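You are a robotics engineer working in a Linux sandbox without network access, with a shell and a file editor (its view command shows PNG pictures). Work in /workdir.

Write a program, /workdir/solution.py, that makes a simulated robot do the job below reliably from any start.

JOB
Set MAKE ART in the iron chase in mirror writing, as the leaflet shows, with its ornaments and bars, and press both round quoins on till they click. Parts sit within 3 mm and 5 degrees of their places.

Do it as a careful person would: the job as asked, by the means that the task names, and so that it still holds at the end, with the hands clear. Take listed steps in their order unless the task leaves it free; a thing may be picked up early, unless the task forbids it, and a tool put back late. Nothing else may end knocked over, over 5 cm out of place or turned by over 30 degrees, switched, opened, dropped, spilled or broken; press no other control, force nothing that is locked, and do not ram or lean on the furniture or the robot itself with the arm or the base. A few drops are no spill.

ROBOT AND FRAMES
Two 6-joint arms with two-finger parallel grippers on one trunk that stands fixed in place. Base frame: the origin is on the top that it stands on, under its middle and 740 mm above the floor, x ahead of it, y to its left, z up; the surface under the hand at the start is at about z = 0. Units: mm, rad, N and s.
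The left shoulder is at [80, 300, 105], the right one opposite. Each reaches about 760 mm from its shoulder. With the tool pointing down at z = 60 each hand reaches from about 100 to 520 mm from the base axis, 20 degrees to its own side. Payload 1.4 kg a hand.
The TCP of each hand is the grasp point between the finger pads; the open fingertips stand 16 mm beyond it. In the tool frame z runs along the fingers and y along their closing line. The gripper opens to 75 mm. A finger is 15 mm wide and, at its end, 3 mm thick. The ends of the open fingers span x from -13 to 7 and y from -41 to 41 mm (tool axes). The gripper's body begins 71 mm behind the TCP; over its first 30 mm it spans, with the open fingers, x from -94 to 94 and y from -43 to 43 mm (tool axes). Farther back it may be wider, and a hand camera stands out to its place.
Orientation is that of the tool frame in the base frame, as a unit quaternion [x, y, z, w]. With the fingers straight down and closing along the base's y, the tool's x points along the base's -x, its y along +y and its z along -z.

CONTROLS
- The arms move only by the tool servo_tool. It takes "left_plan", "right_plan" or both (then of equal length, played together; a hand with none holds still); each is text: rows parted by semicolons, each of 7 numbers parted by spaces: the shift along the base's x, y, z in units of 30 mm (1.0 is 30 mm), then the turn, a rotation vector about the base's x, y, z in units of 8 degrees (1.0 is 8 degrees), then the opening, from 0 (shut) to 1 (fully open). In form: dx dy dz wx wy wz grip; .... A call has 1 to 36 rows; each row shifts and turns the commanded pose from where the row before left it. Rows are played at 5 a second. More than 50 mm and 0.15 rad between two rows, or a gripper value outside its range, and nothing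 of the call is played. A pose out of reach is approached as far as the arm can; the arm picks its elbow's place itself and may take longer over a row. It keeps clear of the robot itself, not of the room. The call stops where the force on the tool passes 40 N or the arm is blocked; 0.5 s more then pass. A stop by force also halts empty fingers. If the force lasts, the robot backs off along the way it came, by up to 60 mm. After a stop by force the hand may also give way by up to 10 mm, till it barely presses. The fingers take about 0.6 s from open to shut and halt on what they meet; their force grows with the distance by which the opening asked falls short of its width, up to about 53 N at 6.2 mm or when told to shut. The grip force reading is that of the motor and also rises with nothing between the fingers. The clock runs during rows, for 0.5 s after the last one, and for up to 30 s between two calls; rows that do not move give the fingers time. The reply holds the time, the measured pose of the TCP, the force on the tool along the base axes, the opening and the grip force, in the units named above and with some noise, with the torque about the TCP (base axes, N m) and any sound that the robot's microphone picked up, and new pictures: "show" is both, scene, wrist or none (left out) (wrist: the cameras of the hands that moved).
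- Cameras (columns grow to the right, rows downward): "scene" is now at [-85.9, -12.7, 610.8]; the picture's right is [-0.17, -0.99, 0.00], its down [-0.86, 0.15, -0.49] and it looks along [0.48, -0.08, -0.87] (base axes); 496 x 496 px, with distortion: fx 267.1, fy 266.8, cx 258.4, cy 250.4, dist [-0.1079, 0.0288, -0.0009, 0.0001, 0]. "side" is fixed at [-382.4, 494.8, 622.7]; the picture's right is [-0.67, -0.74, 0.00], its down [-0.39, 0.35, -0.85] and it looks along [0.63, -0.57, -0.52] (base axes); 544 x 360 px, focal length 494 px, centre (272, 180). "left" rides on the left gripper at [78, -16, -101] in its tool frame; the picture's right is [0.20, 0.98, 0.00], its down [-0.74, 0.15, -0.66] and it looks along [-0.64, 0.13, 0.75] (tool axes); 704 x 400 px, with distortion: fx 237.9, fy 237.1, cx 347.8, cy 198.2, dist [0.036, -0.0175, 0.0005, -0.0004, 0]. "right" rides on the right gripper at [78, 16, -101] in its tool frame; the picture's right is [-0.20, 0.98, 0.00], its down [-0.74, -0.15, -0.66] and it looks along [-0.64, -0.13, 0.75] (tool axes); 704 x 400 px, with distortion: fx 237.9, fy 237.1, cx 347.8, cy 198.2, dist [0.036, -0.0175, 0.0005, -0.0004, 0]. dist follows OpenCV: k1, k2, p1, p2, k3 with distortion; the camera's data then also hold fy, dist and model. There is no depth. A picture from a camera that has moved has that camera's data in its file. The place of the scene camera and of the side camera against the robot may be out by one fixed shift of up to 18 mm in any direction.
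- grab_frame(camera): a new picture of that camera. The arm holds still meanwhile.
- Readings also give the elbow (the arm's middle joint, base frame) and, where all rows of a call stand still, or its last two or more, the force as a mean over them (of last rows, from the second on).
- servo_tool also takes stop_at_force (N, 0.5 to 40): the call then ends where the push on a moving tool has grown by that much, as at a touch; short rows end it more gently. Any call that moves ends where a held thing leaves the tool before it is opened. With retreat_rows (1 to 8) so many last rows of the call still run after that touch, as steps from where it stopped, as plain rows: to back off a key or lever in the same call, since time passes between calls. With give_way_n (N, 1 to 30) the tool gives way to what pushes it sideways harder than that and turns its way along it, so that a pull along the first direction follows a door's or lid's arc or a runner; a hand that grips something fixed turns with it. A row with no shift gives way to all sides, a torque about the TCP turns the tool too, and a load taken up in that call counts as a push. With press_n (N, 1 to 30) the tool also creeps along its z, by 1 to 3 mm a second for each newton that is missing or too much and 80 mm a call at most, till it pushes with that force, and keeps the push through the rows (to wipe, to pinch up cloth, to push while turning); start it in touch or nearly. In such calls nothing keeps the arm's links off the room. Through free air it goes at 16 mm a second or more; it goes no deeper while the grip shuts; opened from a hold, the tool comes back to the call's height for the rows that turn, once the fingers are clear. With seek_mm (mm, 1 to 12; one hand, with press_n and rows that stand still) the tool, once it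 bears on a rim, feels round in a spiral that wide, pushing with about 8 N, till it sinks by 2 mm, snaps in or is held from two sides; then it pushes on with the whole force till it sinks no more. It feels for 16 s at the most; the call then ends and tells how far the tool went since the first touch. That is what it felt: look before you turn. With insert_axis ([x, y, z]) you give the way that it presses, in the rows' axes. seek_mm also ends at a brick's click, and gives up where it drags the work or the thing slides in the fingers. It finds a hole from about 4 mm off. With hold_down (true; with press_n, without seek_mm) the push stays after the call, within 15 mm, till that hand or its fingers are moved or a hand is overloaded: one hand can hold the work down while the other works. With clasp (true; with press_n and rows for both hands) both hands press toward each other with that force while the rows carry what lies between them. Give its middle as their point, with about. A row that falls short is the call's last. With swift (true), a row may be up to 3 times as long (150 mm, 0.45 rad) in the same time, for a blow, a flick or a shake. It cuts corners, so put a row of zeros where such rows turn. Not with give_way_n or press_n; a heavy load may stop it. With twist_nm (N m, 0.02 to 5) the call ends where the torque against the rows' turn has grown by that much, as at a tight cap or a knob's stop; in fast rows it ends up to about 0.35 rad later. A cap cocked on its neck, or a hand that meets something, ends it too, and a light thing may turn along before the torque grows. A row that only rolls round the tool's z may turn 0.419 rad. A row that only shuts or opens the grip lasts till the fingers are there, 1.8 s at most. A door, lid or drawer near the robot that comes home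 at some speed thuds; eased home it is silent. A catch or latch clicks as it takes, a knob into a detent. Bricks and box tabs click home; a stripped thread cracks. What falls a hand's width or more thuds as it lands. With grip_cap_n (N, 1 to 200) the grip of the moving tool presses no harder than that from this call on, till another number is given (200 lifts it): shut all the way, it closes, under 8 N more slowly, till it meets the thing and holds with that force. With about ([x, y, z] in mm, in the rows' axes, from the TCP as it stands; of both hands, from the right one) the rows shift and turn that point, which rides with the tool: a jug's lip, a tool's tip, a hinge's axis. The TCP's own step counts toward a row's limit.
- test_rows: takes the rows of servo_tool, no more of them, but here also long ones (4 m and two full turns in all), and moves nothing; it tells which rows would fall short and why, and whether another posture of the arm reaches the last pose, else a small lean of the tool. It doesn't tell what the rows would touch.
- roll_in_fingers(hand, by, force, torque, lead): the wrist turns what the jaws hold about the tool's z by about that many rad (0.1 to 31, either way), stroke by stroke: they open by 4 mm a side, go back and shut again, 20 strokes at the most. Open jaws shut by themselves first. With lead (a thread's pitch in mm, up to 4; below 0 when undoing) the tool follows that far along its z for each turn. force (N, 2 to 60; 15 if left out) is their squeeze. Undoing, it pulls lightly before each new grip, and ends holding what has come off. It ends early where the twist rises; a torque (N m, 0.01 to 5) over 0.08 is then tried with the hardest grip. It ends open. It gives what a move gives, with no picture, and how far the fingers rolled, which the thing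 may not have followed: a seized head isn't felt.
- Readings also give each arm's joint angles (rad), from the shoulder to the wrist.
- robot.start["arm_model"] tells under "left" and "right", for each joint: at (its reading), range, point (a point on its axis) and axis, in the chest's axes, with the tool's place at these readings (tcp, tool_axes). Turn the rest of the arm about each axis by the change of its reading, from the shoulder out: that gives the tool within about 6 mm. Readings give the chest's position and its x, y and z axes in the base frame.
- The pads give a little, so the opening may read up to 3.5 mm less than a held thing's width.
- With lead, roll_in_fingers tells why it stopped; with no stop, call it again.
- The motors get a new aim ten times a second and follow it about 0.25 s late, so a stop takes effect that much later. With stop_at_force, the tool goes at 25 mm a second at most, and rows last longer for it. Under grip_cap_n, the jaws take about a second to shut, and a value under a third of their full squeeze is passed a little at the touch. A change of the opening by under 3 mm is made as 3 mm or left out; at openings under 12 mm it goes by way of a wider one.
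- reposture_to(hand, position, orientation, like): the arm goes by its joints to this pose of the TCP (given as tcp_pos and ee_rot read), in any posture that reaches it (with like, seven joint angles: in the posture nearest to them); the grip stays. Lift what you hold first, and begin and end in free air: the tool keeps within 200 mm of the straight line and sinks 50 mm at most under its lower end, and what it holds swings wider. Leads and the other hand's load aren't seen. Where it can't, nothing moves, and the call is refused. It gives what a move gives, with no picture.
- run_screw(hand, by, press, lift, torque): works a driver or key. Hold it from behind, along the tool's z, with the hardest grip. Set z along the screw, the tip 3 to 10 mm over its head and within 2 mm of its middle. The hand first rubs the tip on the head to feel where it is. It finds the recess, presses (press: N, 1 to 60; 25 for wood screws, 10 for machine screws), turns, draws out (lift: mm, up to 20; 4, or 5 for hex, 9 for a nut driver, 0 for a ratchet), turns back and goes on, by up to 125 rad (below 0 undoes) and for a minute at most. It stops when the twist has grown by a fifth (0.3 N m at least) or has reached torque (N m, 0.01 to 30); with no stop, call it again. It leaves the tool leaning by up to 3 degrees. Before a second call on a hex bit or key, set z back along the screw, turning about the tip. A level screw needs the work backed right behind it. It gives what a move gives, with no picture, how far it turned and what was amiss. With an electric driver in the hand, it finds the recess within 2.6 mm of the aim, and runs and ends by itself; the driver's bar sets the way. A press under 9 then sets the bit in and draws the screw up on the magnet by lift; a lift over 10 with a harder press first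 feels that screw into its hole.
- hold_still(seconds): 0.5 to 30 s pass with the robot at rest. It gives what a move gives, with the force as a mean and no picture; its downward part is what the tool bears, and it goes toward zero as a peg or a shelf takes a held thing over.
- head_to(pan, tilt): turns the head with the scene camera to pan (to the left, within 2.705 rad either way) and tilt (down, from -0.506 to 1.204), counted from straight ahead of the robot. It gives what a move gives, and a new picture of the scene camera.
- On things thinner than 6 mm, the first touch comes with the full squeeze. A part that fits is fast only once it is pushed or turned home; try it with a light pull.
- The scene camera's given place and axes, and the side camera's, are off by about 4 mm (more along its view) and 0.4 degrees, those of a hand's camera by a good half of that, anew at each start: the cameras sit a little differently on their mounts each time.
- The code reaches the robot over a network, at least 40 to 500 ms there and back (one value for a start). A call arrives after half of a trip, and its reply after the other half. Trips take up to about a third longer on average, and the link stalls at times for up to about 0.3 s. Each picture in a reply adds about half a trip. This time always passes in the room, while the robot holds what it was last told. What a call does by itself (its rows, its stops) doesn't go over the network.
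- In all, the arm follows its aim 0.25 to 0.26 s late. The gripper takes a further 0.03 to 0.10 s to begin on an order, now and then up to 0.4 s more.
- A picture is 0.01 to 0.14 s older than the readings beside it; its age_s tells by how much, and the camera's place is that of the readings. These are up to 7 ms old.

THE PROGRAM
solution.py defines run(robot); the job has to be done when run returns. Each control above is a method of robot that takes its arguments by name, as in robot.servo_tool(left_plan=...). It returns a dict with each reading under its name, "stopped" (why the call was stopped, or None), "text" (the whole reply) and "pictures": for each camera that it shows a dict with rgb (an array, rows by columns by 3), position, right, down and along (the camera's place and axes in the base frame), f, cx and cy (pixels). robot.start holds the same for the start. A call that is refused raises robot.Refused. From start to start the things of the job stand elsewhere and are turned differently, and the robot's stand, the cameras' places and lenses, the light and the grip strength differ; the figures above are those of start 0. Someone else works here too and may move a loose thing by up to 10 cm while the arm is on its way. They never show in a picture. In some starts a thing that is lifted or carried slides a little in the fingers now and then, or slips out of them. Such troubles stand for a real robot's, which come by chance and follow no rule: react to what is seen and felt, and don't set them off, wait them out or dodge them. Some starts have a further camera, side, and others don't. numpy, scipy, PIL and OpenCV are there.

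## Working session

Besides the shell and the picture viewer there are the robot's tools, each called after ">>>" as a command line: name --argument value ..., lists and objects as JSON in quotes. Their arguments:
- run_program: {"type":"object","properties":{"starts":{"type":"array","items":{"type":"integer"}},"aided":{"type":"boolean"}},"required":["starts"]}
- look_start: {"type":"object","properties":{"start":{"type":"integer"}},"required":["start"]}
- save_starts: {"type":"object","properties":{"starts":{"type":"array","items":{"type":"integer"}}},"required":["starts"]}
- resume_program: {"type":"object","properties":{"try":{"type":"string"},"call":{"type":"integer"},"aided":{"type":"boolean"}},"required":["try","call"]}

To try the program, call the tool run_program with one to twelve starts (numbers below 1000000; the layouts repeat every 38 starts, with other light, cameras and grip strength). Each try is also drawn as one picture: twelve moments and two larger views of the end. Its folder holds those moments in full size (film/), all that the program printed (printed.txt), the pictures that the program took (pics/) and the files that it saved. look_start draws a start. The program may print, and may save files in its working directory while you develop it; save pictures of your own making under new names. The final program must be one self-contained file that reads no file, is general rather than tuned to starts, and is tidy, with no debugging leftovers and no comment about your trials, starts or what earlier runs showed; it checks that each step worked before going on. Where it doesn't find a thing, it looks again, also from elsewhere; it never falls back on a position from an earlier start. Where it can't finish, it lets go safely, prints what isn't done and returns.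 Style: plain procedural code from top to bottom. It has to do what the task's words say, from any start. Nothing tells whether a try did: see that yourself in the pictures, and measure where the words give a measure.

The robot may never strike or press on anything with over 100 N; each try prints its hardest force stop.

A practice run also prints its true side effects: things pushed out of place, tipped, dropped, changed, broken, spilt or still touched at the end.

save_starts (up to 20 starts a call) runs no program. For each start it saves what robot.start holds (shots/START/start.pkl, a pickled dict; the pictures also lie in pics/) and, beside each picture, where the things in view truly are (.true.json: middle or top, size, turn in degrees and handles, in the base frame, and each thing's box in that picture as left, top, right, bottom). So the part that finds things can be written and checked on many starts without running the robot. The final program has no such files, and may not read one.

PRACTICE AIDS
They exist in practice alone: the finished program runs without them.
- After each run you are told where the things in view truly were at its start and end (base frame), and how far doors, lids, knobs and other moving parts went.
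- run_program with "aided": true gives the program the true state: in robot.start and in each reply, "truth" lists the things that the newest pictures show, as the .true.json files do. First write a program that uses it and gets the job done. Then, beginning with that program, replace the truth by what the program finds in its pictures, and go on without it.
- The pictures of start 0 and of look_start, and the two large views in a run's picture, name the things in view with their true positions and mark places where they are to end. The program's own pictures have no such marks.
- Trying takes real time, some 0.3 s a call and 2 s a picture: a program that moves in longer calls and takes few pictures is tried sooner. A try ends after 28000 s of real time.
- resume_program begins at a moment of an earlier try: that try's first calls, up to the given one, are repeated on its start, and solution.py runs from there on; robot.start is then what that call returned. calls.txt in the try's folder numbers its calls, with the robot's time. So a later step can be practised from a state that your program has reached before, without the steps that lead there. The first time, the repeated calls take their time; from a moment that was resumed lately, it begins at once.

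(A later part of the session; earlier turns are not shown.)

```bash
cd /workdir; ls; ls src dev; cat src/90_run.py; diff -r /tmp/src_066 src
```

```text
__pycache__
allt.pkl
build.sh
dev
fing.pkl
leaflets.pkl
parts.pkl
parts2.pkl
pics
rect.py
runs
shots
solution.py
src
start0
stats.py
t.sh
v
views.pkl
views2.pkl
dev:
a1.py
a10.py
a11.py
a12.py
a2.py
a3.py
a4.py
a5.py
a6.py
a7.py
a8.py
a9.py
b1.py
b2.py
b3.py
b4.py
b5.py
b6.py
b7.py
bias.py
bias2.py
c1.py
c2.py
c3.py
c4.py
c5.py
c6.py
c7.py
c8.py
c9.py
d31.py
dragt.py
e036.txt
e1.py
e2.py
e3.py
ed.py
ex.py
f1.py
f2.py
f3.py
fake.py
far2.py
fart.py
foot.py
g1.py
g2.py
g3.py
g4.py
g5.py
g6.py
g7.py
g8.py
gq.py
guard2.py
h1.py
h2.py
h3.py
hooks.py
k.py
kin.py
l1.py
l2.py
l3.py
l4.py
l5.py
lib.py
lim.py
main.py
meas.py
moved.py
p1.py
p2.py
p3.py
q1.py
q48.py
q49.py
q50.py
q51.py
q52.py
q53.py
q54.py
q55.py
q56.py
q57.py
r.py
reach.py
reach2.py
scenes.py
sheet.py
sheet2.py
sl.py
slides.py
slips.py
sum.py
t1.py
t2.py
t3.py
tin.py
tip.py
u1.py
u2.py
u3.py
u4.py
u5.py
u6.py
u7.py
u8.py
u9.py
vis0.py
w1.py
w10.py
w2.py
w3.py
w4.py
w5.py
w6.py
w7.py
w8.py
w9.py
x10.py
x11.py
x12.py
x9.py
z1.py

src:
10_head.py
20_geom.py
30_edges.py
40_room.py
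50_move.py
60_look.py
70_find.py
80_plan.py
85_work.py
87_quoin.py
88_fallen.py
90_run.py
# ---------------------------------------------------------------- the job

def get_bearings(job):
    """Folds the arms in, finds the leaflet and the chase, and learns the arms' errors. As these are not known at
    first, the leaflet gets a wider berth then."""
    if job.furniture: return  #D
    if not find_leaflet(job, [scene_view(job, job.robot.start)]):
        for arm in job.arms.values():
            glide(job, arm, folded(arm, arm.q[0]), 20)
        survey(job, find_leaflet)
    job.furniture = [(into, low - 20, high + 20) for into, low, high in job.furniture]
    for arm in job.arms.values():
        back_away(job, arm)
        park(job, arm)
        find_mount(job, arm)
    views = survey(job, lambda job, views: find_chase(job, views) and find_leaflet(job, views))
    sights = [(view, job.chase) for view in views]
    for hand in sorted(HANDS, key=lambda hand: -np.linalg.norm(BASE[hand] - job.chase[:3, 3])):
        sights += calibrate(job, hand)
    signs = [pin_signs(view, chase) for view, chase in sights]
    trace('say', job, 'pins', np.array(signs), 'belief', job.belief[:12] * 1e3, job.belief[12:])  #D
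    if sum(signs) < 0:
        job.belief[CHASE] += (0, 0, np.pi)
        job.chase = job.chase @ flat(0, 0, np.pi)
    for view in views:
        view.pose = camera_pose(view, job.belief)
    find_leaflet(job, views)


def choose(job, number):
    """The part for a place, or else one that is in its way, with the cheapest plan that the robot allows."""
    kind = PLACES[number][0]
    for stir in [6.] * 10 + [3.] * 10 + [1.] * 10:
        plans = [(part, plan_for(job, part, seat_of(number))) for part in loose_parts(job, kind)]
        best = min(((part, plan) for part, plan in plans if plan), key=lambda pair: pair[1].cost, default=None)
        best = best or plans and plan_removal(job, number)
        if not best:
            break
        part, plan = best
        arm, end = use(job, plan.arm.hand), job.chase @ plan.seat if plan.spot is None else plan.spot
        force = 33 if kind == 'quoin' and plan.spot is None else 3
        rise(job, arm)
        if arm.asked != plan.opening:
            set_opening(job, arm, plan.opening)
        if can_work_at(job, arm, pose_of(job, part) @ plan.grip.pose, 1, stir) and \
                can_work_at(job, arm, end @ plan.grip.pose, force, stir):
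            return part, plan
    job.fallen = kind
    if loose_parts(job, kind):
        job.unsure = True   # a part that was left short of its place may be in the way
        lose(job, loose_parts(job, kind)[0], loose_parts(job, kind)[0].pose, 'found no way to take the %s')
    job.lost_at, job.vain_searches = job.chase[:3, 3], job.vain_searches + 1
    job.lost_kinds.add(kind)
    raise (Setback if job.vain_searches < 4 else GiveUp)('no %s is to be seen' % kind)


def fetch(job, number):
    """Takes a part to the place with that number, or to a spot of the table if its plan says so."""
    kind = PLACES[number][0]
    for turn in (0, .9, -.9):
        if not loose_parts(job, kind):
            search_table(job, turn)
    part, plan = choose(job, number)
    trace('say', job, 'PLAN', part.kind, plan.arm.hand, plan.grip.cost, plan.grip.width, plan.opening, plan.cost, None if plan.spot is None else plan.spot[:2, 3])  #D
    pick(job, part, plan)
    if plan.spot is not None:
        lay_down(job, plan.arm, plan.spot)
    else:
        (set_quoin if kind == 'quoin' else set_in)(job, plan.arm, plan.seat)
        part.place = number


def check_form(job, limit):
    """Looks at the form from several sides. A part that is off its place by more than the limit counts as not done,
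    and so do the bars that close it in."""
    arm, seated = job.arms[job.hand], [part for part in job.parts if part.done and part.kind != 'quoin']
    offsets = {part.place: [] for part in seated}
    set_opening(job, arm, 75)
    for x, y, turn in ((-20, 20, -.8), (20, 20, .8), (-40, 0, .8), (40, 0, -.8)):
        view = look_at(job, arm, apply(job.chase, (x, y, 0)), height=95, turn=turn, ahead=.5)
        chase_may_have_moved(job, 3.)
        if view is not None and see_chase(job, view):
            for part in seated:
                there = see_seated(job, view, part, 1.5)
                if there is not None:
                    offsets[part.place].append(np.hstack(offset_of(part)) if there else np.full(3, np.inf))
                part.seat = seat_of(part.place)
    for part in seated:
        if len(offsets[part.place]) > 1:
            x, y, skew = np.percentile(np.abs(offsets[part.place]), 50, axis=0, method='lower')
            trace('say', job, 'check', part.kind, len(offsets[part.place]), np.array([x, y, np.degrees(skew)]))  #D
            part.done = np.hypot(x, y) < limit and skew < .08
    if not all(part.done for part in seated):
        for kind in LENGTHWISE:
            push_anew(job, kind)


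def recover(job):
    """Frees the hand and looks where the trouble was, and at the form if that may have been disturbed."""
    job.unsure |= in_chase(job, tool_pose(job, job.arms[job.hand])[:3, 3])
    rise(job, job.arms[job.hand])
    if job.chase_lost:
        find_chase_again(job)
    if job.fallen is not None:
        kind, job.fallen = job.fallen, None
        fish_out(job, kind, job.lost_at)
    arm = job.arms[job.hand]
    if arm.load is not None:
        part = arm.load
        put_aside(job, arm)
        lose(job, part, part.pose, 'the %s was laid aside and has to be read anew')
    set_opening(job, arm, 75)
    if job.lost_at is not None:
        view, job.lost_at = look_at(job, arm, job.lost_at), None
        if view is not None:
            note_parts(job, view)
    if job.unsure and any(part.done for part in job.parts):
        check_form(job, 2.3)
    job.unsure = False


def open_places(job):
    filled = [part.place for part in job.parts if part.done]
    return [number for number in range(len(PLACES)) if number not in filled]


def next_step(job):
    """Works on the first open place in the leaflet's order. Of several parts that lie short of their places the
    last comes first, as it pushes the others along."""
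    number, placed = open_places(job)[0], {part.place: part for part in job.parts}
    trace('state', job, number, PLACES[number][0])  #D
    short = list(takewhile(bool, map(placed.get, open_places(job))))
    if not short:
        fetch(job, number)
    elif short[-1].kind == 'quoin':
        press_quoin(job, short[-1])
    else:
        tighten(job, short[-1])


def set_form(job):
    """Fills the places, and checks the form before and after locking it. After a setback it looks anew and goes on."""
    setbacks, shaken, limits = 0, False, [1.9, 2.3, 2.7]
    for _ in range(10 * len(PLACES)):
        try:
            before = open_places(job)
            (recover if shaken else next_step)(job)
            shaken = False
            if limits and before != open_places(job) == QUOIN_PLACES:
                check_form(job, limits.pop(0))
            elif not open_places(job):
                check_form(job, 2.7)
                setbacks += 8
        except (Setback, job.robot.Refused) as trouble:
            print('Trying again:', trouble)
            trace('say', job, 'SETBACK', trouble)  #D
            setbacks, shaken = setbacks + 1, True
        if not open_places(job):
            return
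        if setbacks > 24:
            break
    raise GiveUp('too many setbacks')


def stand_back(job):
    """Lays down what is still held, and takes the hands away."""
    for arm in sorted(job.arms.values(), key=lambda arm: arm.hand != job.hand):
        for step in (put_aside, park) if arm.load is not None else (park,):
            try:
                step(job, arm)
            except (Setback, GiveUp, job.robot.Refused) as trouble:
                print('While clearing the hands:', trouble)
                if arm.load is not None:
                    glide(job, arm, raised(tool_pose(job, arm), -lowest(tool_pose(job, arm), balls_of(arm))))
                    let_go(job, arm, arm.load.width + 10)


def new_job(robot):
    return Record(robot=robot, arms={hand: new_arm(hand, robot.start) for hand in HANDS}, hand='left',
                  belief=np.zeros(21), doubt=np.diag(FIRST_DOUBT ** 2), chase=np.eye(4), parts=[], furniture=[],
                  tins=[], bare=np.zeros(GROUND.shape[:2], bool), lost_at=None, lost_kinds=set(), chase_lost=False,
                  fallen=None, unsure=False, vain_searches=0, clicked=False)


def run(robot):
    robot = Spy(robot)  #D
    job = new_job(robot)
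    job = resumed(job)  #D
    try:
        get_bearings(job)
        set_form(job)
    except (GiveUp, robot.Refused) as trouble:
        print('Stopped:', trouble)
    trace('state', job, 'end')  #D
    stand_back(job)
    for number in open_places(job):
        print('Not done: the %s of place %d' % (PLACES[number][0], number + 1))
    if not open_places(job):
        print('The form is set and both quoins have clicked.')
    trace('end', job)  #D
diff -r /tmp/src_066/50_move.py src/50_move.py
295a296,304
> def back_away(job, arm):
>     """Takes a hand that is near the leaflet a step in the direction that gives it and its wrist the most room."""
>     pose, balls = tool_pose(job, arm), balls_of(arm)
>     if clearance([pose], balls, job.furniture[:1]) < 55:
>         goals = [shift(*rot([0, 0, yaw]) @ (50, 0, 0)) @ pose for yaw in np.arange(24) * np.pi / 12]
>         room = wrist_room(job, arm.hand, goals) + [clearance([goal], balls, job.furniture) for goal in goals]
>         glide(job, arm, goals[np.argmax(np.where(reachable(job, arm, goals), room, -np.inf))])
> 
> 
diff -r /tmp/src_066/70_find.py src/70_find.py
4a5,12
> # Level strokes on the sheet, as x from, x to and y, that run over its print and over bare paper.
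> INKED = ((-190, 10, 293), (-199, -199, 267), (-95, -95, 266), (9, 9, 266), (113, 113, 266), (-185, -125, 198),
>          (-60, -20, 220), (40, 85, 210), (140, 188, 203), (-197, -197, 132), (-95, -95, 132), (-15, -15, 130),
>          (-172, -128, 64), (-62, -28, 60), (28, 80, 88), (28, 80, 60), (125, 190, 90), (125, 190, 50))
> BLANK = ((35, 200, 293), (-180, -180, 268), (40, 40, 264), (-200, 200, 242), (-103, -103, 205), (0, 0, 209),
>          (105, 105, 207), (-200, 200, 153), (-70, -70, 132), (10, 95, 127), (-200, -10, 108), (-102, -102, 57),
>          (-2, -2, 64), (-200, 200, 18))
> TABLE_TINT = np.array([0, .15, .23])   # logs of the table's red, green and blue against its red
9c17,18
<     """Sorts a picture's pixels by their colour against the table's, the bluest of its large bright areas."""
---
>     """Sorts a picture's pixels by their colour against the table's, the bluest of its large bright areas.
>     If glare burns the table out, its usual tint stands in, and all that is burnt out counts as table."""
14c23,28
<     logs -= np.median(some[order[int(.82 * len(order)):int(.96 * len(order))]], 0)
---
>     table, blue = np.median(some[order[int(.82 * len(order)):int(.96 * len(order))]], 0), logs[..., 2]
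>     ink = np.clip((cv2.dilate(blue, np.ones((31, 31))) - blue - .1) / .3, 0, 1)
>     if table[2] > np.log(255):
>         table = table[0] + TABLE_TINT
>         logs = np.where(blue[..., None] > np.log(255), table, logs)
>     logs = logs - table
18c32
<                'paper': (abs(warm - .25) < .17) & ((red > .11) | (view.rgb[..., 0] > 240)) & (light > .05),
---
>                'ink': cv2.GaussianBlur(ink, (0, 0), 1.5),
87,90c101,102
< def find_leaflet(job, views):
<     """Finds the leaflet, and notes it, the wall behind it and the strip with the tins as things in the way."""
<     def sheet(x, y, step):
<         return apply(LEAFLET, outline(corners(x, y, 0), step)[:, :3] + (0, 156, 0))
---
> def strokes(rows, step):
>     return apply(LEAFLET, np.array([(x, y, 0) for a, b, y in rows for x in np.linspace(a, b, (b - a) // step + 1)]))
92,98c104,113
<     edge, within, around = sheet(205, 151, 30), sheet(120, 70, 40), sheet(218, 164, 30)
<     before = line((-200, -14, 0), (200, -14, 0), 25)[:, :3]
<     place, score = search_flat(
<         lambda poses: shown_share(views, poses, np.vstack([edge, within]), 'paper')
<         - shown_share(views, poses, around, 'paper') - shown_share(views, poses, edge, 'table')
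<         + .4 * shown_share(views, poses, before, 'table'),
<         (200, -600, -2.7), (800, 600, -.45))
---
> 
> def find_leaflet(job, views):
>     """Finds the leaflet by its print, and notes it, the wall behind it and the strip with the tins as things in the
>     way. As its columns look alike, a closer search follows the first."""
>     inked, blank = strokes(INKED, 20), strokes(BLANK, 30)
>     place = np.array([500, 0, -np.pi / 2])
>     for span in ((300, 600, 1.1), (140, 140, .35)):
>         place, score = search_flat(
>             lambda poses: shown_share(views, poses, inked, 'ink') - shown_share(views, poses, blank, 'ink'),
>             place - span, place + span)
100c115
<     if score < .55:
---
>     if score < .45:
diff -r /tmp/src_066/90_run.py src/90_run.py
4c4,5
<     """Folds the arms in, finds the leaflet and the chase, and learns the arms' errors."""
---
>     """Folds the arms in, finds the leaflet and the chase, and learns the arms' errors. As these are not known at
>     first, the leaflet gets a wider berth then."""
9a11
>     job.furniture = [(into, low - 20, high + 20) for into, low, high in job.furniture]
10a13
>         back_away(job, arm)
```

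```bash
cd /workdir; cat src/50_move.py; cat /tmp/t7.py; cat /tmp/t8.py; cat build.sh
```

```text
# ---------------------------------------------------------------- moving an arm

def read_joints(hand, reply):
    return ik(hand, frame(Rotation.from_quat(reply[hand + '_ee_rot']).as_matrix(), reply[hand + '_tcp_pos']))


def new_arm(hand, reply):
    """q is the joints' reading, aim their command, and play what the links lag behind the reading. troubles are
    postures in which a step went wrong, and levels are points of the table as this arm has measured them."""
    q, first = read_joints(hand, reply), 6 * HANDS.index(hand)
    return Record(hand=hand, slots=slice(first, first + 6), q=q, aim=q.copy(), play=np.zeros(6),
                  mount=frame(rot(MOUNT[hand][0]), MOUNT[hand][1]), opening=reply[hand + '_opening'],
                  asked=75., load=None, troubles=[], levels=[], parked=False, rest=.6 * np.sign(BASE[hand][1]))


def true_joints(job, arm):
    return arm.q + job.belief[arm.slots] + arm.play


def tool_pose(job, arm):
    return fk(arm.hand, true_joints(job, arm))


def lose(job, part, pose, why='lost sight of the %s'):
    """Forgets a part that may not be where it was thought to be, and notes where to look for it."""
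    job.parts = [other for other in job.parts if other is not part]
    job.lost_at = pose[:3, 3] * (1, 1, 0)
    job.lost_kinds.add(part.kind)
    for arm in job.arms.values():
        if arm.load is part:
            arm.load = None
    raise Setback(why % part.kind)


def rows_for(hand, a, b):
    step = twist_between(fk(hand, a), fk(hand, b))
    return int(max(np.linalg.norm(step[:3]) / 38, np.linalg.norm(step[3:]) / .125)) + 1


def rows_through(arm, commands):
    """The plan that takes the arm's command through these joint angles, one row for each."""
    poses = [fk(arm.hand, q) for q in [arm.aim, *commands]]
    rows = [np.r_[(b[:3, 3] - a[:3, 3]) / 30, np.degrees(turn_of(b[:3, :3] @ a[:3, :3].T)) / 8, arm.asked / 75]
            for a, b in zip(poses, poses[1:])]
    return {arm.hand + '_plan': '; '.join(' '.join('%.5f' % value for value in row) for row in rows)}


def playable(job, arm, commands):
    """How many of these joint commands the robot would play before the arm came too near to its own body."""
    places = np.array([fk(arm.hand, q)[:3, 3] for q in commands])
    if np.abs(np.subtract(commands, arm.aim)).max() == 0 or distances(places, robot_boxes()).min() > 170:
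        return len(commands)
    short = re.search(r'fall short: row (\d+)', job.robot.test_rows(**rows_through(arm, commands))['text'])
    return int(short[1]) - 1 if short else len(commands)


def send(job, arm, commands, still=2, **options):
    """Plays one row for each of the joint commands, then rows that stand still, and takes the readings."""
    stops = [arm.aim] + [np.clip(q, JOINT_LOW, JOINT_HIGH) for q in commands]
    commands = [q for a, b in zip(stops, stops[1:]) for q in np.linspace(a, b, rows_for(arm.hand, a, b) + 1)[1:]]
    commands += [stops[-1]] * still
    while commands:
        batch, commands = commands[:36], commands[36:]
        count = playable(job, arm, batch)
        barred, batch = count < len(batch), batch[:count] or [arm.aim]
        reply = job.robot.servo_tool(**rows_through(arm, batch), **options)
        q = read_joints(arm.hand, reply)
        arm.play = np.clip(arm.play - q + arm.q, -BACKLASH, BACKLASH)
        arm.q, arm.opening, arm.parked = q, reply[arm.hand + '_opening'], False
        arm.aim, cut_short = q if reply['stopped'] else batch[-1], 'out of reach' in reply['text']
        if cut_short:   # the robot's command stays where the arm got to
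            arm.aim = q + np.clip(arm.aim - q, *friction(arm, q))
        trace('send', job, arm, reply)  #D
        if barred: trace('say', job, 'BARRED', count)  #D
        job.clicked |= re.search('heard:.*(snap|click)', reply['text']) is not None
        reply['stopped'] = reply['stopped'] or barred or cut_short
        if reply['stopped']:
            break
    if arm.load is not None and arm.asked == 0:
        if reply['stopped'] and still > 1:
            send(job, arm, [], still=1)
        if arm.opening < arm.load.width - 7:
            job.fallen = arm.load.kind
            lose(job, arm.load, tool_pose(job, arm), 'the %s slipped out of the fingers')
    return reply


def friction(arm, q):
    return FRICTION + PER_REACH * np.linalg.norm(fk(arm.hand, q)[:2, 3] - BASE[arm.hand][:2])


def follow(job, arm, path, ease_off=True):
    """Takes the arm through true joint angles, with commands that make up for friction and backlash.
    ease_off first takes back what the command lies beyond something that the hand has met."""
    here, play, lead, commands = true_joints(job, arm), arm.play, arm.aim - arm.q, []
    if ease_off:
        lead = np.clip(lead, *1.5 * friction(arm, here))
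    for q in path:
        step, (back, forth) = q - here, friction(arm, q)
        moving = np.abs(step) > (.0008, .001, .0015, .0015, .002, .003)
        needed = np.where(step > 0, np.maximum(forth, lead - step / 2), np.minimum(back, lead - step / 2))
        lead, play = np.where(moving, needed, lead), np.where(moving, -np.sign(step) * BACKLASH, play)
        if not commands:
            commands.append(here - job.belief[arm.slots] - play + lead)
        here = np.where(moving, q, here)
        commands.append(here - job.belief[arm.slots] - play + lead)
    return send(job, arm, commands)


def runs_free(arm):
    """Notes that the hand touches nothing, so that the command can't lie much beyond the friction."""
    lead, band = arm.aim - arm.q, friction(arm, arm.q)
    arm.aim = arm.q + np.clip(.8 * lead + .2 * np.clip(lead, *band), *2.5 * band)


def slacken(job, arm):
    """Puts the command of each joint in the middle of its friction, where the joint holds best."""
    send(job, arm, [arm.q + friction(arm, arm.q).mean(0)])


def straight(hand, start, goal, step):
    """Joint angles along the straight line between two poses of the tool, so many mm apart."""
    way, turn = goal[:3, 3] - start[:3, 3], turn_of(goal[:3, :3] @ start[:3, :3].T)
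    count = int(max(np.linalg.norm(way) / step, np.linalg.norm(turn) / .06)) + 1
    return list(ik(hand, np.array([frame(rot(turn * share) @ start[:3, :3], start[:3, 3] + way * share)
                                   for share in np.linspace(0, 1, count + 1)[1:]])))


def glide(job, arm, goal, step=8., ease_off=True):
    return follow(job, arm, straight(arm.hand, tool_pose(job, arm), goal, step), ease_off)


def fine_joints(hand, q, goal, slack=0.):
    """Joint angles that give the fingertips their place and turn in goal while base and elbow stay as in q, and
    the shoulder too if that leaves the height within slack. The hand tilts a little, but as friction holds those
    joints fast, the move ends more exactly than one of all joints."""
    for which in (WRIST, WRIST + SHOULDER):
        found = q.copy()
        for _ in range(4):
            pose, origins, axes = chain(hand, found)
            tip = apply(pose, TIP)
            off = np.r_[turn_of(goal[:3, :3] @ pose[:3, :3].T)[2], apply(goal, TIP) - tip]
            slopes = np.c_[axes[:, 2], np.cross(axes, tip - origins)][which, :len(which)]
            found[which] += np.clip(np.linalg.solve(slopes.T, off[:len(which)]), -.2, .2)
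        if abs(off[3]) < slack:
            break
    return found


def above(arm, goal, up):
    """The pose so far over the goal from which a fine move gets there without a tilt."""
    return fk(arm.hand, fine_joints(arm.hand, ik(arm.hand, goal), raised(goal, up)))


def creep(job, arm, goal, which=SHOULDER + WRIST, slack=0., ease_off=True):
    """Makes a fine move, or only the share that some joints have in it."""
    here = true_joints(job, arm)
    there = np.where(np.isin(range(6), which), fine_joints(arm.hand, here, goal, slack), here)
    rows = int(np.linalg.norm((fk(arm.hand, there) - fk(arm.hand, here))[:3, 3]) / 4) + 1
    return follow(job, arm, np.linspace(here, there, rows + 1)[1:], ease_off)


def miss(job, arm, goal):
    """How far the fingertips are from a pose, sideways and upward. A turn counts as it shows 50 mm away."""
    pose = tool_pose(job, arm)
    off, turn = apply(pose, TIP) - apply(goal, TIP), turn_of(pose[:3, :3] @ goal[:3, :3].T)
    return max(np.linalg.norm(off[:2]), 50 * abs(turn[2])), off[2]


def settle(job, arm, goal, within, slack=2.5):
    """Moves the tool to a pose and corrects it by the readings. Tells whether it got there or met something."""
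    for attempt in range(6):
        aside, over = miss(job, arm, goal)
        fine = fine_joints(arm.hand, true_joints(job, arm), goal, slack)
        near = np.linalg.norm(twist_between(goal, fk(arm.hand, fine))[3:]) < .03 + .008 * attempt
        trace('settle', job, arm, attempt, aside, over, near)  #D
        if near and aside < within + .3 * attempt and abs(over) < slack + .2 * attempt:
            return True
        if attempt == 5 or attempt > 0 and over > slack + (6.5 if attempt == 1 else 2.5):
            trace('say', job, 'BLOCKED' if attempt < 5 else 'UNSETTLED', aside, over)  #D
            return aside < within + 3 and abs(over) < slack + 2.5
        if near:
            reply = creep(job, arm, goal, slack=slack, ease_off=attempt == 0)
        else:
            reply = glide(job, arm, goal, ease_off=attempt == 0)
        if reply['stopped']:
            return False


def lead_for(hand, q, point, force):
    """How far the commands must lie beyond the joints for a point of the tool to push with a force."""
    pose, origins, axes = chain(hand, q)
    return np.cross(axes, apply(pose, point) - origins) @ force / STIFFNESS


def bear(job, arm, point, force):
    """Pushes with a point of the tool with a force, given along the base's axes, and eases off again."""
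    lead = lead_for(arm.hand, true_joints(job, arm), point, force)
    ramp = list(np.linspace(0, 1, int(np.linalg.norm(force) / 3) + 4)[1:])
    rest = arm.q + np.clip(arm.aim - arm.q, *friction(arm, arm.q))
    if send(job, arm, [rest + share * lead for share in ramp + [1] * 4 + ramp[::-2]] + [arm.q])['stopped']:
        send(job, arm, np.linspace(arm.aim, arm.q, 5)[1:])


def set_opening(job, arm, opening):
    arm.asked = float(np.clip(opening, 0, 75))
    return send(job, arm, [], still=4)


def balls_of(arm):
    balls = hand_balls(arm.hand, max(arm.opening, arm.asked))
    return balls if arm.load is None else np.vstack([balls, part_balls(arm.load.kind, arm.load.in_hand)])


def swing(hand, start, goal, balls):
    """Poses from start to goal, even in the joints and in the height of the hand's lowest point."""
    q0, q1 = ik(hand, start), ik(hand, goal)
    coarse = [fk(hand, q) for q in np.linspace(q0, q1, 7)]
    need = max(max(np.linalg.norm(d[:3]) / 30, np.linalg.norm(d[3:]) / .115)
               for d in map(twist_between, coarse, coarse[1:]))
    count = int(6 * need) + 1
    heights = np.linspace(lowest(start, balls), lowest(goal, balls), count + 1)
    poses = [fk(hand, q) for q in np.linspace(q0, q1, count + 1)]
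    return [raised(T, height - lowest(T, balls)) for T, height in zip(poses, heights)][1:]


def drawn_in(hand, pose, balls, radius, height):
    """The pose pulled toward the arm's foot, with the hand's lowest point at a height."""
    wrist = apply(pose, WRIST_AT) - BASE[hand]
    inward = wrist[:2] * min(0, radius / np.linalg.norm(wrist[:2]) - 1)
    return shift(*inward, height - lowest(pose, balls)) @ pose


def folded(arm, yaw, height=35., lean=.2):
    return tool(BASE[arm.hand] + rot([0, 0, yaw]) @ (185, 0, height), yaw, lean)


def find_route(job, arm, goal, beyond=()):
    """Joint angles that take the hand over the things on the table and round the tall ones, or None.
    The robot must allow them, and the joint angles beyond as well."""
    start, balls = tool_pose(job, arm), balls_of(arm)
    berths = [(boxes, min(wanted, clearance([start, goal], balls, boxes) - 1))
              for boxes, wanted in [(obstacles(job, arm), 8), (job.tins, 8)] + [([b], 28) for b in job.furniture]]
    wrist_berth = min(22, wrist_room(job, arm.hand, [start, goal]).min() - 1)
    routes = [[]] + [[drawn_in(arm.hand, T, balls, radius, height) for T in ends]
                     for height in (45, 80, 130) for radius in (600, 380, 320, 260, 200)
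                     for ends in ([start], [goal], [start, goal])]
    routes += [[folded(arm, ik(arm.hand, T)[0], *high) for T in (start, goal)] for high in ((120, .5), (260, 1.1))]
    best, found = -.7, None
    for route in routes:
        stops = [start] + route + [goal]
        poses = [T for a, b in zip(stops, stops[1:]) for T in swing(arm.hand, a, b, balls)]
        if not reachable(job, arm, poses, .01).all():
            continue
        spare = min((clearance(poses, balls, boxes) - berth) / max(berth, 8) for boxes, berth in berths)
        spare = min(spare, (wrist_room(job, arm.hand, poses).min() - wrist_berth) / 22)
        if spare > best:
            joints = list(ik(arm.hand, np.array(poses)))
            some = joints[::-1 - len(joints) // 28][::-1]
            count = playable(job, arm, np.array(some + list(beyond)) - job.belief[arm.slots])
            if count == len(some) + len(beyond):
                best, found = spare, joints
            if best >= 0 or len(some) - 1 <= count < len(some) + len(beyond):
                break
    trace('travel', job, arm, best, [round(berth) for _, berth in berths], route)  #D
    return found


def travel(job, arm, goal):
    """Takes the hand to a pose by a clear route. Tells whether it got there."""
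    joints = find_route(job, arm, goal)
    if joints is None:
        return False
    joints = [true_joints(job, arm)] + joints
    eased = [np.mean(joints[:2], 0)] + joints[1:-1] + [np.mean(joints[-2:], 0), joints[-1]]
    arrived = not follow(job, arm, eased)['stopped'] and np.abs(miss(job, arm, goal)).max() < 15
    if arrived:
        runs_free(arm)
    return arrived


def rise(job, arm, height=40.):
    """Lifts the hand straight up till its lowest point is at that height, at first by a fine move."""
    for short in (2, 6):
        here, pose = true_joints(job, arm), tool_pose(job, arm)
        lift = height - lowest(pose, balls_of(arm))
        if lift > short:
            far = lift > 18 and reachable(job, arm, [raised(pose, lift)], .01)[0]
            first = fine_joints(arm.hand, here, raised(pose, 15 if far else lift))
            rest = straight(arm.hand, fk(arm.hand, first), raised(pose, lift), 10) if far else []
            if follow(job, arm, list(np.linspace(here, first, 4)[1:]) + rest)['stopped']:
                outward = rot([0, 0, here[0]]) @ (4 * short, 0, 0)
                glide(job, arm, shift(*outward) @ raised(pose, lift))


def back_away(job, arm):
    """Takes a hand that is near the leaflet a step in the direction that gives it and its wrist the most room."""
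    pose, balls = tool_pose(job, arm), balls_of(arm)
    if clearance([pose], balls, job.furniture[:1]) < 55:
        goals = [shift(*rot([0, 0, yaw]) @ (50, 0, 0)) @ pose for yaw in np.arange(24) * np.pi / 12]
        room = wrist_room(job, arm.hand, goals) + [clearance([goal], balls, job.furniture) for goal in goals]
        glide(job, arm, goals[np.argmax(np.where(reachable(job, arm, goals), room, -np.inf))])


def park(job, arm):
    """Folds an arm away to its own side."""
    if arm.parked:
        return
    rise(job, arm)
    side, balls = np.sign(BASE[arm.hand][1]), balls_of(arm)
    for need in (45, 20):
        for yaw in side * np.array([.6, .9, .3, 1.2, 1.5, 0]):
            goal = folded(arm, yaw)
            if clearance([goal], balls, obstacles(job)) > need and travel(job, arm, goal):
                arm.parked, arm.rest = True, yaw
                return
    raise GiveUp('the %s arm finds no way to its resting place' % arm.hand)


def other_hand(hand):
    return HANDS[1 - HANDS.index(hand)]


def use(job, hand):
    """The arm to work with, once the other one is out of the way."""
    park(job, job.arms[other_hand(hand)])
    job.hand = hand
    return job.arms[hand]


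exec(open('/tmp/t4.py').read().rsplit("if __name__",1)[0])
def glide(job,arm,goal,*a):
    job.pre=[arm.q]+straight(arm.hand,tool_pose(job,arm),goal,12); job.way=goal[:3,3]-tool_pose(job,arm)[:3,3]; arm.q=job.pre[-1]; arm.aim=arm.q.copy()
for n in [4,11,19,20,32,4060,4032,2072,4039]:
  st=pickle.load(open(f'/workdir/shots/{n}/start.pkl','rb')); r=Fake(); r.start=st
  for err in ((0,0),(-15,0),(15,0),(0,15),(0,-15)):
    job=new_job(r); place=(flat(*REF[n%38])@shift(*err,0)); pose=place
    job.furniture = [box(pose @ LEAFLET, (-218, -10, -200), (218, 320, 6)),box(pose, (-2000, 205, 0), (2000, 900, 900))]; job.tins = [box(pose, (-2000, 50, 0), (2000, 185, 58))]
    for arm in job.arms.values():
        job.pre=[]; job.way=np.zeros(3); back_away(job,arm)
        park(job,arm); P=[fk(arm.hand,q) for q in job.pre+job.J]; b=balls_of(arm)
        c=[clearance([T],b,furn(REF[n%38])) for T in P]; w=wrist_room(Record(furniture=furn(REF[n%38])),arm.hand,P)
        if min(c)<60 or job.pre or abs(arm.rest)!=.6: print(n,err,arm.hand,arm.rest,'way',(rot([0,0,-REF[n%38][2]])@job.way).round()[:2],'true',np.round(c)[:16],'wrist',w[0].round(),w.min().round())
exec(open('/tmp/t7.py').read().split("for n in list")[0])
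for n in (20,2072):
  for mode in ('old','new'):
    st=pickle.load(open(f'/workdir/shots/{n}/start.pkl','rb')); r=Fake(); r.start=st
    job=new_job(r); assert find_leaflet(job,[scene_view(job,st)])
    if mode=='new': job.furniture = [(into, low - 20, high + 20) for into, low, high in job.furniture]
    arm=job.arms['right']; job.pre=[]
    if mode=='new': back_away(job,arm)
    park(job,arm); P=[fk(arm.hand,q) for q in job.pre+job.J]; b=balls_of(arm); F=furn(REF[n%38])
    S=inv(flat(*REF[n%38])@LEAFLET)
    print(n,mode,arm.rest)
    for T in P[:10]:
        pts=apply(T,b[:,:3]); d=distances(pts,F)-b[:,3]; k=d.argmin(); kf=d[b[:,3]==0].argmin()
        print('  ',T[:3,3].round(),'clear',d[k].round(),b[k].round(),'on sheet',apply(S,pts[k]).round(),'finger',d[kf].round(),apply(S,pts[kf]).round(),'wrist',wrist_room(Record(furniture=F),'right',[T])[0].round(), 'wall',clearance([T],b,[box(flat(*REF[n%38]), (-2000, 205, 0), (2000, 900, 900))]).round())
#!/bin/bash
# usage: build.sh dev/main.py  (dev build)  |  build.sh final
cd /workdir
if [ "$1" = final ]; then cat src/*.py | grep -v '#D$' > solution.py; else cat src/*.py dev/hooks.py "$@" > solution.py; fi
python3 -m py_compile solution.py
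```

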